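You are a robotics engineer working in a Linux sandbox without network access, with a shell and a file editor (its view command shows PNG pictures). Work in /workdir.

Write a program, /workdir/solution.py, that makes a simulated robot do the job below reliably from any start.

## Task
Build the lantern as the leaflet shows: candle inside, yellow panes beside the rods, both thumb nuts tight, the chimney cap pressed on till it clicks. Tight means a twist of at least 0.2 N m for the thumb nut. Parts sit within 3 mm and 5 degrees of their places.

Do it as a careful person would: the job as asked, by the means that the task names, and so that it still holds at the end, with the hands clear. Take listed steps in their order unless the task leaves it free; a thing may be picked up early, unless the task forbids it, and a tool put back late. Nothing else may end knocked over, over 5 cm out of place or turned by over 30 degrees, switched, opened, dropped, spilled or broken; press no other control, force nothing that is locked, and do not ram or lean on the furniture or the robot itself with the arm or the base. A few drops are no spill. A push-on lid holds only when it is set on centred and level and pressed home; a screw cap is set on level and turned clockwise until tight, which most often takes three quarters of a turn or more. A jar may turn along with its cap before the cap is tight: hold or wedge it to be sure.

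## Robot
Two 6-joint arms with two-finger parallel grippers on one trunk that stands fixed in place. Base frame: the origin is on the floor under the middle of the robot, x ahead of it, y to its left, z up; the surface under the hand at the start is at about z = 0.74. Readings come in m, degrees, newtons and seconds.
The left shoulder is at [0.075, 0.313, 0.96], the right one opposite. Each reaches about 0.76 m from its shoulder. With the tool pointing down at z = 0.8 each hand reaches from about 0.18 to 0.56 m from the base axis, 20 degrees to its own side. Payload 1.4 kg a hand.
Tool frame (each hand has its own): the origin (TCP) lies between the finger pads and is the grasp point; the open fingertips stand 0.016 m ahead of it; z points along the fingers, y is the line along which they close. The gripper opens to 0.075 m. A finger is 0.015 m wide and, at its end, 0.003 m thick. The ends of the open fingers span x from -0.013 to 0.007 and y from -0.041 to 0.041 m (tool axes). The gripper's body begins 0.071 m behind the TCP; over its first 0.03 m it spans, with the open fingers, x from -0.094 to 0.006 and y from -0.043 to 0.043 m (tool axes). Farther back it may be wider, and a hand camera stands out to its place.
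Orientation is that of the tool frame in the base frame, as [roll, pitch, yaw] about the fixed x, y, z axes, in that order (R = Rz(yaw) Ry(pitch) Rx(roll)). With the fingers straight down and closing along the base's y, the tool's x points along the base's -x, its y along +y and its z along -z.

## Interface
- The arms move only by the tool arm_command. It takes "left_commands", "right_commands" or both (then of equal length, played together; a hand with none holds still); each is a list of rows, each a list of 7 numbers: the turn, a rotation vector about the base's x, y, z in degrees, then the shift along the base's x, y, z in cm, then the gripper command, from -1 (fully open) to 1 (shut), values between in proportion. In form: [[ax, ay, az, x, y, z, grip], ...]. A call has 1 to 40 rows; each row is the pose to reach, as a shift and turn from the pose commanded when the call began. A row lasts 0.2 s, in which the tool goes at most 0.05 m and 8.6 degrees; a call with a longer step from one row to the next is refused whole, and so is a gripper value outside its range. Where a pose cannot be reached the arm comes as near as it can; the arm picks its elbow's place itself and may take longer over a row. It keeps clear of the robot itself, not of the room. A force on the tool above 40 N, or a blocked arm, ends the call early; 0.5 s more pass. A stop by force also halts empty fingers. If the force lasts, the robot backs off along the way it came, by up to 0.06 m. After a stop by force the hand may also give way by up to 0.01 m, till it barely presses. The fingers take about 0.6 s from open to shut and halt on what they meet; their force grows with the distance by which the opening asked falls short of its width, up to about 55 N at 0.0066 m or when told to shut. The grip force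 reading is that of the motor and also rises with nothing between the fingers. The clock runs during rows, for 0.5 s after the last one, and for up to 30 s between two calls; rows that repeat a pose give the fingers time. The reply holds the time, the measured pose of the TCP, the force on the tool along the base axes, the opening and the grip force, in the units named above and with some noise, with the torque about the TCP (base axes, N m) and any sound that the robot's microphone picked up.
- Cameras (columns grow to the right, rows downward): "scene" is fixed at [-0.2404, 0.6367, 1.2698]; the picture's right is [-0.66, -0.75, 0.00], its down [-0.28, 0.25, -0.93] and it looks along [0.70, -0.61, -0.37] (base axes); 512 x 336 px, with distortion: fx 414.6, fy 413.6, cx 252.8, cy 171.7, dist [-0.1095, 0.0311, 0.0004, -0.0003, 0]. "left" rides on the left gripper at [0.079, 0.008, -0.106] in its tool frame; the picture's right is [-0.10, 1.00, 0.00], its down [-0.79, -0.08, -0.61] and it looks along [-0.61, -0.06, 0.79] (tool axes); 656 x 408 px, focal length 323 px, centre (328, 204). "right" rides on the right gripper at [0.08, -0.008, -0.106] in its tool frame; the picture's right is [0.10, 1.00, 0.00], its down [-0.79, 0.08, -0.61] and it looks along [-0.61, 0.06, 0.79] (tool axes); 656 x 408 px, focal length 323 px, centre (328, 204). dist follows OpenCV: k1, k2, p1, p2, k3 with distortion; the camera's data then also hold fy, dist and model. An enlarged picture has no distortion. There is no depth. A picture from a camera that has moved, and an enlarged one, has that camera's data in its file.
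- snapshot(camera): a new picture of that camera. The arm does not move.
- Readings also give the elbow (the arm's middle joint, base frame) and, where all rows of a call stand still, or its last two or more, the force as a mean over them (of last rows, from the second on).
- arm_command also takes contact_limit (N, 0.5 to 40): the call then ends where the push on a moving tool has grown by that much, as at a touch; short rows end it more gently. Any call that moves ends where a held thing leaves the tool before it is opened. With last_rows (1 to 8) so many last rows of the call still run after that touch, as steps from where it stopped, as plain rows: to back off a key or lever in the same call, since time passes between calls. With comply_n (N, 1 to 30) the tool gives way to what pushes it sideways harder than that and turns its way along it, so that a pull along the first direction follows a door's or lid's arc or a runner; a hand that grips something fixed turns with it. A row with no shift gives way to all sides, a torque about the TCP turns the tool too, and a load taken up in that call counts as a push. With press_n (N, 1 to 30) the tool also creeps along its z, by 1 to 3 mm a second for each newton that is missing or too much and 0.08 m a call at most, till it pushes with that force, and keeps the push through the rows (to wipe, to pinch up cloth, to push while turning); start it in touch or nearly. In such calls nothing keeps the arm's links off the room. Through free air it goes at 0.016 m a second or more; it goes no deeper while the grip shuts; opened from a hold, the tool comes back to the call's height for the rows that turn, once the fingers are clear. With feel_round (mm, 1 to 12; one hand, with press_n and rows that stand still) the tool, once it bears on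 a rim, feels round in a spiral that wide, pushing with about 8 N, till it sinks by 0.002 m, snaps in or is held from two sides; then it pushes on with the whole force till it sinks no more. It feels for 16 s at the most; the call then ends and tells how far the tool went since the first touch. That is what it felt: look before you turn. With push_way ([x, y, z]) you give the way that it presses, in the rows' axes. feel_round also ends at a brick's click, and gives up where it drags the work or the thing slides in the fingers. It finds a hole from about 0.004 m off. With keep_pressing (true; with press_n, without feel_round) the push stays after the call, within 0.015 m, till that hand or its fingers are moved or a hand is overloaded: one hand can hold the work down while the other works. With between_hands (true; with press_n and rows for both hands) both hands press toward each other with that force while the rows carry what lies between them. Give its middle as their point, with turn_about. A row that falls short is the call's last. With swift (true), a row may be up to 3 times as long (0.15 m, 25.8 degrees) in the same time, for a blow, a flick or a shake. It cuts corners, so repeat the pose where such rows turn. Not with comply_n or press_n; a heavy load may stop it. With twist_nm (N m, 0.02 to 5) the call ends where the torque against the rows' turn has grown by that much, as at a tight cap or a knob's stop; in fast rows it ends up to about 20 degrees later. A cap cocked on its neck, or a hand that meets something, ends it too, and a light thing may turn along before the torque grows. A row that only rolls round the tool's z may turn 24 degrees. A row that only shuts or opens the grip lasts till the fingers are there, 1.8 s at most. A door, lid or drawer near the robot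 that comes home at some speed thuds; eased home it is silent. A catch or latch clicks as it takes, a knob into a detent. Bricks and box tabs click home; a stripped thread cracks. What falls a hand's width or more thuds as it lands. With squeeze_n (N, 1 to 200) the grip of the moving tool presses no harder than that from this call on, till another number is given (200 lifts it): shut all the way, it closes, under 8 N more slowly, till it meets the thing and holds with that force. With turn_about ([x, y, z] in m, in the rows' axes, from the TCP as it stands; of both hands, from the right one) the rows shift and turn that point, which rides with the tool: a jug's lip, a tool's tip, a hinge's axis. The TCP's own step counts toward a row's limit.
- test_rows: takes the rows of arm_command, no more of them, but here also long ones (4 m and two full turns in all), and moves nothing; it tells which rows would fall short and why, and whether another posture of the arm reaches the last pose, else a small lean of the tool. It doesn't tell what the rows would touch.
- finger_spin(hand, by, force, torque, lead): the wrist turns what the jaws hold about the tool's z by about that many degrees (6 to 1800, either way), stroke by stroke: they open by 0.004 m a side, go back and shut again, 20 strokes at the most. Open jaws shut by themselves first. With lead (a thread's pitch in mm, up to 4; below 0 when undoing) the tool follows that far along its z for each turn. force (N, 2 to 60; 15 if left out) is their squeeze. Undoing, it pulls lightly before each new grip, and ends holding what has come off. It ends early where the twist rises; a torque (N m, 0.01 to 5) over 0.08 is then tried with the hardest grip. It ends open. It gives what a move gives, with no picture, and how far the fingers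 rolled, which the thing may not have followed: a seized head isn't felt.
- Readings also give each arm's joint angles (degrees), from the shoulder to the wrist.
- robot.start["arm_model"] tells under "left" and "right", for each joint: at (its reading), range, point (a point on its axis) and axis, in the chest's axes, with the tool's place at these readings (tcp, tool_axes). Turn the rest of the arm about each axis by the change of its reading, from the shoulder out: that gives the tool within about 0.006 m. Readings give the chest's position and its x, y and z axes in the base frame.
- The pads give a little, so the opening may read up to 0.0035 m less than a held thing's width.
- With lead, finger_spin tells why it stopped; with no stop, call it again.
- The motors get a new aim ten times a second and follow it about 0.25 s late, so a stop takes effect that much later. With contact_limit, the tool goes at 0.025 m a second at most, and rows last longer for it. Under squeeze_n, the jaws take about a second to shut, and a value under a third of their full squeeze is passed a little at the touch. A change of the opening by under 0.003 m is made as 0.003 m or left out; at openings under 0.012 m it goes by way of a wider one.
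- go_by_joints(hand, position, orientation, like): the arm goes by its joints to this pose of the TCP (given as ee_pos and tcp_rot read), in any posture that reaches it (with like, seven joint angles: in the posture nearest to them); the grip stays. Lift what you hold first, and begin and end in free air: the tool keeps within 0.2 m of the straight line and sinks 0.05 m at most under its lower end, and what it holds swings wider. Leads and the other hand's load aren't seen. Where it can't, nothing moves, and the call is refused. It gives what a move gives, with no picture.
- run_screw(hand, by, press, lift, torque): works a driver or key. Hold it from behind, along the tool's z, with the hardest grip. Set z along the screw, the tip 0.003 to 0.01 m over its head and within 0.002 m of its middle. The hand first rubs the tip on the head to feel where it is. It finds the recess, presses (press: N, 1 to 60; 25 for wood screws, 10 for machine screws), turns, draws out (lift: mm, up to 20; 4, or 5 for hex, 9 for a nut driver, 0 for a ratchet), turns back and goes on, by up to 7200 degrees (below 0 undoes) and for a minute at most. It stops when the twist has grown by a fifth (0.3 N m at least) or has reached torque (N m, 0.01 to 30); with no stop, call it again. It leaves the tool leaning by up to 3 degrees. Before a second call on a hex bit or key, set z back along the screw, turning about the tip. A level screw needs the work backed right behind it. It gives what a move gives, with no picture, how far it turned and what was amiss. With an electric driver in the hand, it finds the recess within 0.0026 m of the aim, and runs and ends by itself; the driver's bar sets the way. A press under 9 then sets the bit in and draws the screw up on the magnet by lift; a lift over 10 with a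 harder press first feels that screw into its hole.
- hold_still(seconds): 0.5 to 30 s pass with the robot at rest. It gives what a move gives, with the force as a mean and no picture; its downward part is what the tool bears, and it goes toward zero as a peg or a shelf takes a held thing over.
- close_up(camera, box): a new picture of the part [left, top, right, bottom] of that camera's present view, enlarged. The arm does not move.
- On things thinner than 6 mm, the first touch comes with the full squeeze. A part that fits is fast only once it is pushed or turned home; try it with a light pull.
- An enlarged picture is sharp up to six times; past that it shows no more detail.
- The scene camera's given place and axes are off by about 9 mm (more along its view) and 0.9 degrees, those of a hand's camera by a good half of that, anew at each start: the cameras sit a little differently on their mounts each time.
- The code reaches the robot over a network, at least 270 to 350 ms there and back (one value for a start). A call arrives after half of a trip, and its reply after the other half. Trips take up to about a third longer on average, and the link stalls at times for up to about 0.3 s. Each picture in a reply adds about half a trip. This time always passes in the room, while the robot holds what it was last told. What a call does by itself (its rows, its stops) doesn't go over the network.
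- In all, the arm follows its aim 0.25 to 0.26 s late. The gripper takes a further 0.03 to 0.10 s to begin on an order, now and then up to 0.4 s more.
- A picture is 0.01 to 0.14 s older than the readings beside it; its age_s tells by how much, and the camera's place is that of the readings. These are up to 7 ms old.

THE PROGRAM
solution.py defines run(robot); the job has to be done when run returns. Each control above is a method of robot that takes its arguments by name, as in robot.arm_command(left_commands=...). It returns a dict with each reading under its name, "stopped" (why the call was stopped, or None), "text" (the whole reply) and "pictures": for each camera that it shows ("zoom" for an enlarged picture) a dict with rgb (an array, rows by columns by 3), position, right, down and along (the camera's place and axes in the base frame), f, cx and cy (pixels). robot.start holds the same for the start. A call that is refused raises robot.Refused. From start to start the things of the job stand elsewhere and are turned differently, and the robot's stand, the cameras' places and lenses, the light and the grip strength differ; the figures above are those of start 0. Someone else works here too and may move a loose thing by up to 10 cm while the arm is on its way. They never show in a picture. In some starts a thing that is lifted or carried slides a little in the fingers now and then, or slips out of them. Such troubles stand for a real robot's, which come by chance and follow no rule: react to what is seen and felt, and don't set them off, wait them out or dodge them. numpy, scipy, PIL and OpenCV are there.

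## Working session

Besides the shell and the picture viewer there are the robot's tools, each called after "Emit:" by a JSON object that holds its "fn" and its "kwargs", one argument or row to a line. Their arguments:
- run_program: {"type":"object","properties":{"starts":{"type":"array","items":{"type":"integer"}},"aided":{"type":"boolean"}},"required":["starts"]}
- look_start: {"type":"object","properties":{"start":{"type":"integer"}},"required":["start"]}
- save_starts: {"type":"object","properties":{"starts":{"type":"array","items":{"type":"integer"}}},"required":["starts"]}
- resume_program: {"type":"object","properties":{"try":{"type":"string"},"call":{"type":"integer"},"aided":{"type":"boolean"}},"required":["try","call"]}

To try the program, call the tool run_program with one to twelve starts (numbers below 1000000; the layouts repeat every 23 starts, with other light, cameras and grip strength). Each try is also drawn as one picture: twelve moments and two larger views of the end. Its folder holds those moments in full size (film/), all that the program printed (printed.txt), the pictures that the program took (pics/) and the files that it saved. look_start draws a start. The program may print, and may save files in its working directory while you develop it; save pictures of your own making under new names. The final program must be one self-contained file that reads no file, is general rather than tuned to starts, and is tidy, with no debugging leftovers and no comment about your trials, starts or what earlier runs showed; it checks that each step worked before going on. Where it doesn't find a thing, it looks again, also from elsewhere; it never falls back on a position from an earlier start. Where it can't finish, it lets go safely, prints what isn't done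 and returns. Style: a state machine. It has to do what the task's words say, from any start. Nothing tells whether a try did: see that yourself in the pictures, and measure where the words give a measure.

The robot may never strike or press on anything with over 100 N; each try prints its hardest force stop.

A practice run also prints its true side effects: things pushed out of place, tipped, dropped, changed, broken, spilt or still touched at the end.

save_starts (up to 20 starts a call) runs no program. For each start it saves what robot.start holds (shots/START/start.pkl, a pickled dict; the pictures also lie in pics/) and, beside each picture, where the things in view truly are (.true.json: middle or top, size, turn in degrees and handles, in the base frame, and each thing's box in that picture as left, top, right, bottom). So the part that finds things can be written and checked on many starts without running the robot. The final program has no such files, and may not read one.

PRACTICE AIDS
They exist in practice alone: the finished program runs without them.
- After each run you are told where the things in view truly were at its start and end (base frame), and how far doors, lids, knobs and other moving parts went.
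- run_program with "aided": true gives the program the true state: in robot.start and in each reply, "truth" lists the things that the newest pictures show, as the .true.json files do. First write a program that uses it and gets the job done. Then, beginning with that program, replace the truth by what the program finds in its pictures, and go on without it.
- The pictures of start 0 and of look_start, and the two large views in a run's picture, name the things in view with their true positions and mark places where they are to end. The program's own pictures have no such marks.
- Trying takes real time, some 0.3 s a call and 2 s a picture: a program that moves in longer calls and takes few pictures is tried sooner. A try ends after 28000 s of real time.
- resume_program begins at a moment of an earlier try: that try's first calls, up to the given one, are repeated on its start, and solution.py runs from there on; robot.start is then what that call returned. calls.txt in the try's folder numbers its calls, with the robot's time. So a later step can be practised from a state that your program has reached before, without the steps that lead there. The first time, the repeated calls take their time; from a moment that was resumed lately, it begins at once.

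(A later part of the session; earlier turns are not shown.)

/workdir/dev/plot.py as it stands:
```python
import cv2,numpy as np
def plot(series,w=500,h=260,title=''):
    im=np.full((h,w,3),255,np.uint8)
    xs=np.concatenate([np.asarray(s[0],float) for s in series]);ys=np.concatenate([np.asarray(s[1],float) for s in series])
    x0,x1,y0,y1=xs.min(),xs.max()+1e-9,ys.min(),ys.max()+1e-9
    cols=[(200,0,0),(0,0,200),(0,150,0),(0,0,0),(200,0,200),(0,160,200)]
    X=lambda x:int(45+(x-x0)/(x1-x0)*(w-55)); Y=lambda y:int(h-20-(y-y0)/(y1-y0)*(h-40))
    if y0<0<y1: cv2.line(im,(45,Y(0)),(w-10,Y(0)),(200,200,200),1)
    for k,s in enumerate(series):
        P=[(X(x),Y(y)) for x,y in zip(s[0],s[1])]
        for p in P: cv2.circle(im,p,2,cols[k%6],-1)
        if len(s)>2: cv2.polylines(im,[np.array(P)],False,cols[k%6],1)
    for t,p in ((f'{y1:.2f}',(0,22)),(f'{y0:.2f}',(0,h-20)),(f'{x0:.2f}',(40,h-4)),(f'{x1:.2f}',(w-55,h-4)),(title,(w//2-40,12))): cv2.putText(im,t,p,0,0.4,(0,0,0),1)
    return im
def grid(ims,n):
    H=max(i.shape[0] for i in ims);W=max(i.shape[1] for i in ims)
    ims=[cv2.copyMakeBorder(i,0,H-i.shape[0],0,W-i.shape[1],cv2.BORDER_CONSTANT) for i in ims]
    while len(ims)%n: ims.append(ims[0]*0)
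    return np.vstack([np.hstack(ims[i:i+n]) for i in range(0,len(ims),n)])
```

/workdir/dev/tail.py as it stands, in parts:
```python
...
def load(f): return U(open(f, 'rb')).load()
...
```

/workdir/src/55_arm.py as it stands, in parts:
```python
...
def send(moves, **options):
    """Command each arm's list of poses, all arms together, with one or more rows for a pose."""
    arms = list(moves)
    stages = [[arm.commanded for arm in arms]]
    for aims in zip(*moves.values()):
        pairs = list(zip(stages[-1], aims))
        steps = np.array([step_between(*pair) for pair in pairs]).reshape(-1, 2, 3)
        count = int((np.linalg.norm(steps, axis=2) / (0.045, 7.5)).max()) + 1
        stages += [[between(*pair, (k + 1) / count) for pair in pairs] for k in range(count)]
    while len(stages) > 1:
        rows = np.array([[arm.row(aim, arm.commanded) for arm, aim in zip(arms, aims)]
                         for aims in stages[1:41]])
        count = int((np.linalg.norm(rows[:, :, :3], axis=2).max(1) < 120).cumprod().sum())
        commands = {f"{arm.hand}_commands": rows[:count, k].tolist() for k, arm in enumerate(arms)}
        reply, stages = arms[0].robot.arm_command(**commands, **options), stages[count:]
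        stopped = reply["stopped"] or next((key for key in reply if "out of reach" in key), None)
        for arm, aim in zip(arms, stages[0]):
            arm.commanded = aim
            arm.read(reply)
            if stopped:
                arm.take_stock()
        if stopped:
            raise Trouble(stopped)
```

```bash
cd /workdir && ./s 023_start0 | tail -12; tail -12 runs/023_start0/trace.txt | cut -c1-200; ./s 023_start2 'fetch candle' | grep -v "shut\|home"; ./r 2 left runs/023_start2
```

```text
51 t114 found candle [[364.1 -104.5 740.5] yaw -0.0 lean 0.4]
51 t114 ===== draw_base 
53 t125 refresh candle share 0.84 n 200 [[364.3 -105. 740.1] yaw -0.0 lean 0.7] [0.2 -0.49 -0.47 -0.15 0.17 -0. ]
56 t133 shut 0.03 [-0.26 0.27 0.17 0.12 0.14 0.01]
62 t147 ===== draw_base 
69 t171 shut 0.01 [0.26 0.22 -0.31 -0.23 0.07 0.08]
72 t179 shut 0.01 [-1.42 -0.9 0.22 0.25 -0.17 -0.28]
91 t215 ===== fetch candle
93 t224 refresh candle share 0.08 n 196 [[307.5 -271. 740.7] yaw -44.7 lean 0.1] [7.5 5.85 0.66 0.11 0.07 0.3 ]
93 t224 Traceback (most recent call last):
<run_path>.Trouble: the candle is not where it was

  File "solution.py", line 2111, in run
    state = getattr(job, state)()
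  File "solution.py", line 1987, in fetch
    self.pick_up(self.part, self.way)
    ~~~~~~~~~~~~^^^^^^^^^^^^^^^^^^^^^
  File "solution.py", line 1675, in pick_up
    self.take_hold(thing, [plan])
    ~~~~~~~~~~~~~~^^^^^^^^^^^^^^^
  File "solution.py", line 1651, in take_hold
    raise Trouble(f"the {kind.name} is not where it was")
<run_path>.Trouble: the candle is not where it was

## /workdir/runs/023_start2
79 t187 ===== fetch candle
81 t195 refresh candle share 0.83 n 207 [[405.9 -225.2 740. ] yaw 33.8 lean 0.4] [-1.43 0.95 -0.14 0.07 -0.61 -0.09]
90 t219 observe candle share 0.98 n 72 [[283.6 -20.9 783.1] yaw 32.4 lean 1.1] [0.7 -0.4 -0.15 -0.12 -1.54 0. ] [0.37 0.35 0.33 0.52 0.46 20. ] vs truth [-0.1 -0.4 0. ] tilt 0
91 t224 poised [0.66 0.84 0.05 ] [0.0, 0.06, -0.14, -0.06, 0.0, -0.02]
92 t227 poised [0.16 -0.64 -0.48] [-0.12, -0.08, 0.27, -0.24, 0.07, 0.1]
93 t229 lowered [-0.76 -0.04 -10.12] [0.08, 0.01, 0.03, 0.04, 0.04, 0.1]
99 t235 observe candle share 0.92 n 129 [[282.5 -18.8 763.7] yaw 32.7 lean 0.5] [-0.61 0.31 -0.28 -0.47 0.11 0. ] [0.5 0.45 0.36 0.47 0.56 19.98] vs truth [0.2 0.3 -0.4] tilt 0
99 t235 ===== fetch post
101 t244 refresh rack share 0.88 n 1165 [[515.1 261.5 740. ] yaw 9.8 lean 0.6] [0.68 0.81 0.15 -0.06 -0.8 -0.11]
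110 t269 observe post share 0.99 n 557 [[319.4 -81.1 779.8] yaw -12.5 lean 0.8] [-3.26 -0.79 -0.54 -0.11 0.64 -0.13] [0.23 0.25 0.41 0.14 0.16 0.38] vs truth [0.7 0. -0.2] tilt 1
111 t274 poised [0.36 -0.65 -2.62] [-0.02, 0.33, 0.02, -0.28, 0.06, 0.29]
112 t277 poised [-0.31 1.07 -0.14] [0.03, 0.28, -0.46, 0.48, -0.01, -0.22]
113 t280 poised [-0.57 -0.20 -0.52] [-0.11, -0.1, 0.29, -0.22, 0.08, 0.08]
114 t282 lowered [0.32 0.01 -9.85] [-0.0, -0.26, 0.42, -0.33, 0.06, 0.04]
120 t288 observe post share 0.95 n 595 [[321.3 -77.9 746.2] yaw -12.7 lean 0.0] [-0.02 -0.08 0.16 -0.03 0.01 -0.39] [0.29 0.28 0.35 0.15 0.15 0.42] vs truth [1.2 0.4 0.2] tilt 0
120 t288 ===== fetch post
122 t296 refresh rack share 0.96 n 967 [[512.3 261.3 740.6] yaw 9.7 lean 0.1] [-2.82 0.29 0.63 -0.09 0.58 -0.03]
130 t314 observe post share 0.98 n 552 [[345.2 17.7 778. ] yaw -12.5 lean 0.6] [-0.17 -0.33 0.9 0.02 0.09 -0.26] [0.24 0.25 0.42 0.14 0.17 0.38] vs truth [-0.2 0.5 0. ] tilt 1
131 t318 poised [-0.54 0.58 0.58 ] [0.01, -0.09, 0.0, 0.18, 0.0, 0.04]
132 t321 poised [-0.30 0.96 1.09] [0.01, -0.07, -0.15, 0.35, 0.07, -0.06]
133 t324 poised [-0.28 -0.62 0.15 ] [-0.06, -0.02, -0.0, -0.02, -0.02, 0.1]
134 t327 lowered [-0.06 -0.21 -12.20] [-0.03, 0.29, 0.07, -0.26, 0.01, 0.08]
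140 t333 observe post share 0.96 n 597 [[342.4 19.9 746.3] yaw -12.2 lean 0.1] [-0.11 -0.15 0.31 -0.03 -0.05 0.14] [0.31 0.27 0.42 0.14 0.17 0.39] vs truth [-0.7 1.1 0.3] tilt 0
140 t333 ===== fetch post
142 t340 refresh rack share 0.94 n 788 [[511.5 261.3 740.5] yaw 9.7 lean 0.3] [-0.75 0.16 -0.01 0.02 0.31 -0.02]
152 t370 observe post share 0.98 n 563 [[224.3 -60.6 778.8] yaw -102.9 lean 0.8] [-0.07 -0.75 0.64 -0.05 -0.1 -0.41] [0.35 0.2 0.36 0.11 0.29 0.38] vs truth [0.9 -0.4 0.8] tilt 1
153 t374 poised [0.34 -0.12 0.83 ] [0.08, -0.13, 0.01, 0.02, -0.06, 0.01]
154 t376 lowered [0.36 -1.40 -0.08] [0.11, -0.61, -1.5, 1.97, -0.17, 0.08]
157 t378 observe post share 0.98 n 566 [[224.5 -57.2 772.7] yaw -102.1 lean 0.3] [-0.55 0.54 -0.05 -0.04 -0.1 0.09] [0.35 0.2 0.37 0.11 0.29 0.37] vs truth [0.5 -0.4 0.7] tilt 0
158 t383 poised [0.35 0.59 -1.24] [0.15, 0.24, -0.07, 0.02, -0.1, -0.03]
159 t385 lowered [-0.66 0.35 -11.33] [0.04, 0.28, -0.12, 0.07, -0.14, 0.05]
165 t391 observe post share 0.97 n 628 [[223.2 -56.9 746.6] yaw -102.0 lean 0.3] [0.27 -0.22 0.62 0.06 -0.29 0.31] [0.87 0.23 0.32 0.12 0.43 0.37] vs truth [0.1 -0.1 0.6] tilt 0
165 t391 ===== draw_rack post
168 t404 refresh rack share 0.95 n 599 [[512.3 261.2 740.3] yaw 9.8 lean 0.2] [0.76 -0.24 -0.22 0.01 -0.46 0.12]
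177 t420 refresh rack share 0.97 n 550 [[457.2 261.1 740.1] yaw 8.5 lean 0.3] [3.52 -0.5 0.12 0.05 -0.27 -1.22]
177 t420 ===== fetch post
179 t427 refresh rack share 0.98 n 454 [[457.2 261. 740.4] yaw 8.3 lean 0.4] [-0.02 -0.14 0.27 0.01 0.66 -0.16]
187 t446 observe post share 0.98 n 598 [[247. 36.7 781.2] yaw -12.4 lean 1.1] [-0.3 -0.73 1.38 -0.14 -0.27 -0.29] [0.24 0.24 0.35 0.14 0.17 0.34] vs truth [-0.8 -0. 0.2] tilt 1
188 t451 poised [-0.93 2.49 -1.03] [0.02, -0.03, 0.26, 0.08, 0.06, -0.2]
189 t454 poised [0.84 0.12 -0.09] [0.05, 0.17, -0.18, 0.06, 0.08, -0.1]
190 t457 poised [-0.10 -0.52 -0.02] [-0.09, 0.08, -0.09, -0.02, -0.02, -0.17]
191 t459 lowered [-0.11 0.24 -11.36 ] [0.03, 0.35, -0.11, -0.03, -0.03, -0.03]
197 t466 observe post share 0.97 n 616 [[245.1 41.5 746.1] yaw -12.5 lean 0.0] [0.2 0.48 0.08 -0.02 -0.01 -0.26] [0.31 0.27 0.32 0.14 0.17 0.38] vs truth [-0.9 -0. 0.1] tilt 0
197 t466 ===== fetch red pane
199 t476 refresh rack share 0.93 n 449 [[458.6 259.8 740.8] yaw 8.5 lean 0.4] [1.24 -1.42 0.41 -0.39 -0.58 0.21]
208 t502 observe red pane share 0.93 n 270 [[331.3 -30.2 878.4] yaw 78.1 lean 1.2] [-1.12 0.46 -3.04 0.17 1.11 0.13] [1.42 0.19 1.02 0.12 0.83 0.14] vs truth [0.7 1.4 1.9] tilt 2
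209 t507 poised [1.18 0.03 0.05] [0.14, 0.29, -0.45, 0.22, -0.04, -0.02]
210 t510 poised [-0.31 0.12 -0.16] [-0.04, -0.15, 0.26, -0.17, 0.04, 0.09]
211 t512 lowered [-0.54 0.27 -10.37] [-0.03, -0.42, 0.75, -0.53, 0.01, 0.12]
217 t521 observe red pane share 0.99 n 128 [[331.9 -29. 763.8] yaw 78.1 lean 0.1] [0.09 -0.08 -0.19 0.05 -0.02 0.38] [10.96 28.67 4.81 15.55 7.68 0.6 ] vs truth [0. 0.4 0.3] tilt 0
217 t521 ===== fetch red pane
219 t529 refresh rack share 0.89 n 543 [[458.9 260.2 740.6] yaw 8.3 lean 0.4] [0.33 0.35 -0.23 -0.03 0.18 -0.19]
223 t539 Traceback (most recent call last):
<run_path>.Trouble: no place for the right arm to look from

#222 arm_command {'commands': 2} t: 537.4 | ee_pos: [0.5371, 0.3093, 0.8438] | force: [-0.1, 0.0, 0.0] | mean force: [-0.3, -0.05, -0.05] | moment: [-0.04, -0.04, -0.04] | opening: 0.0027 | gripper_force: 26.6 | joint angles: [0.0, 47.6, 0.0, 67.3, 60.7, 78.4, -84.6] 
#223 arm_command {'commands': 5} t: 539.3 | ee_pos: [0.5358, 0.3083, 0.8802] | force: [-11.7, 0.0, -3.2] | moment: [-0.02, -0.09, -0.02] | opening: 0.0027 | gripper_force: 26.3 | joint angles: [0.1, 45.8, 0.0, 62.1, 67.6, 78.4, -84.6] 
```

```bash
cd /workdir/dev && cat > q1.py <<'E'
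from base import *
for f in sorted(glob.glob('/workdir/runs/023_start0/dbg/*.pkl'))[-9:]:
    label,ps,shape,fit,more,tr=load(f)
    print(f.split('/')[-1],[(t['centre'],t['yaw']) for t in tr if 'candle' in t['name']])
E
python3 q1.py; cd ..; sed -n '56,93p' runs/023_start0/replies.txt | sed -E 's/\| [a-z]*_(tcp_rot|force|moment|gripper_force|joint angles|mean force)[^|]*//g; s/_ee_pos//g; s/arm_command//; s/_commands//g' | cut -c1-190 | awk 'NR<18 || NR>28'
```

```text
039_identify_cap.pkl [([0.371, -0.104, 0.77], -67.0)]
043_identify_nut.pkl [([0.371, -0.104, 0.77], -67.0)]
047_identify_nut.pkl [([0.371, -0.104, 0.77], -67.0)]
051_identify_candle.pkl [([0.371, -0.104, 0.77], -67.0)]
053_refresh_candle.pkl [([0.371, -0.104, 0.77], -67.0)]
064_anchor.pkl [([0.304, -0.27, 0.77], -113.0)]
066_anchor.pkl [([0.304, -0.27, 0.77], -113.0)]
091_anchor.pkl [([0.304, -0.27, 0.77], -113.0)]
093_refresh_candle.pkl [([0.293, -0.19, 0.77], -121.0)]
#56  {'right': 2} t: 132.8 | left: [0.2874, 0.2383, 1.0531] | left_opening: 0.075 | right: [0.3688, -0.0924, 0.7849] | right_opening: 0.0369 
#57  {'right': 6} t: 134.8 | left: [0.2874, 0.2383, 1.0532] | left_opening: 0.075 | right: [0.369, -0.0924, 0.8208] | right_opening: 0.0369 
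#58  {'right': 22} t: 140.1 | left: [0.2874, 0.2383, 1.0532] | left_opening: 0.075 | right: [0.3092, -0.2667, 0.8012] | right_opening: 0.0369 
#59  {'right': 6} t: 142.2 | left: [0.2874, 0.2382, 1.0532] | left_opening: 0.075 | right: [0.3063, -0.2666, 0.7841] | right_opening: 0.0369 
#60  {'right': 2} t: 143.4 | left: [0.2874, 0.2383, 1.0532] | left_opening: 0.075 | right: [0.3049, -0.2686, 0.7849] | right_opening: 0.0369 
#61  {'right': 1} t: 144.9 | left: [0.2874, 0.2383, 1.0532] | left_opening: 0.075 | right: [0.3046, -0.2687, 0.7848] | right_opening: 0.05 
#62  {'right': 6} t: 146.9 | left: [0.2874, 0.2383, 1.0532] | left_opening: 0.075 | right: [0.3038, -0.2685, 0.8338] | right_opening: 0.05 
#63  {'left': 21} t: 157.2 | left: [0.4694, 0.1731, 0.8993] | left_opening: 0.035 | right: [0.3043, -0.2684, 0.834] | right_opening: 0.05 
#64 close_up {'camera': 'left', 'box': [0.0, 0.0, 425.79161488246154, 264.82161413421386]} 1.54 times; it has an f, cx and cy of its own
#65  {'right': 23} t: 163.3 | left: [0.4696, 0.173, 0.8995] | left_opening: 0.035 | right: [0.4617, -0.035, 0.9047] | right_opening: 0.0348 
#66 close_up {'camera': 'right', 'box': [91.81487575455074, 0.0, 546.4757558545706, 282.77688884269526]} 1.44 times; it has an f, cx and cy of its own
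#67  {'left': 20} t: 168.8 | left: [0.5088, 0.1485, 0.8226] | left_opening: 0.035 | right: [0.4618, -0.0349, 0.9048] | right_opening: 0.0348 
#68  {'left': 1, 'squeeze_n': 200} t: 170.0 | left: [0.509, 0.1494, 0.8227] | left_opening: 0.0128 | right: [0.4618, -0.0349, 0.9048] | right_opening: 0.0348 
#69  {'left': 2} t: 171.2 | left: [0.509, 0.1493, 0.8227] | left_opening: 0.0128 | right: [0.4618, -0.0349, 0.9048] | right_opening: 0.0348 
#70  {'right': 20} t: 176.1 | left: [0.509, 0.1493, 0.8228] | left_opening: 0.0128 | right: [0.4632, 0.0133, 0.8294] | right_opening: 0.0348 
#71  {'right': 1, 'squeeze_n': 200} t: 177.6 | left: [0.509, 0.1492, 0.8227] | left_opening: 0.0128 | right: [0.463, 0.014, 0.8292] | right_opening: 0.0126 
#72  {'right': 2} t: 178.8 | left: [0.509, 0.1492, 0.8227] | left_opening: 0.0128 | right: [0.463, 0.014, 0.8292] | right_opening: 0.0126 
#84  {'left': 7, 'right': 7} t: 202.5 | left: [0.3082, 0.0596, 0.8177] | left_opening: 0.0128 | right: [0.2745, -0.0784, 0.8239] | right_opening: 0.0128 
#85  {'left': 7, 'right': 7} t: 204.8 | left: [0.3015, 0.0518, 0.8175] | left_opening: 0.0128 | right: [0.2687, -0.0851, 0.8215] | right_opening: 0.0128 
#86  {'left': 3, 'right': 3} t: 206.2 | left: [0.3021, 0.0542, 0.8168] | left_opening: 0.0128 | right: [0.2702, -0.0827, 0.8222] | right_opening: 0.0128 
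#87  {'left': 1} t: 207.7 | left: [0.3026, 0.0546, 0.8168] | left_opening: 0.0247 | right: [0.2706, -0.0832, 0.8222] | right_opening: 0.0128 
#88  {'right': 1} t: 208.8 | left: [0.3026, 0.0546, 0.8168] | left_opening: 0.0247 | right: [0.2696, -0.0829, 0.8212] | right_opening: 0.0247 
#89  {'left': 12} t: 212.0 | left: [0.2659, 0.0734, 0.8972] | left_opening: 0.0247 | right: [0.2696, -0.0828, 0.8212] | right_opening: 0.0247 
#90  {'right': 12} t: 215.3 | left: [0.2656, 0.073, 0.8976] | left_opening: 0.0247 | right: [0.2733, -0.1303, 0.899] | right_opening: 0.0247 
#91 close_up {'camera': 'left', 'box': [0.0, 0.0, 436.2111184628871, 271.30203709277123]} 1.50 times; it has an f, cx and cy of its own
#92  {'right': 26} t: 223.5 | left: [0.2657, 0.0729, 0.898] | left_opening: 0.0247 | right: [0.3065, -0.2658, 0.8316] | right_opening: 0.0597 
#93 close_up {'camera': 'right', 'box': [214.0760171080363, 77.43313298311085, 432.7426837747029, 213.43313298311085]} 3.00 times; it has an f, cx and cy of its own
```

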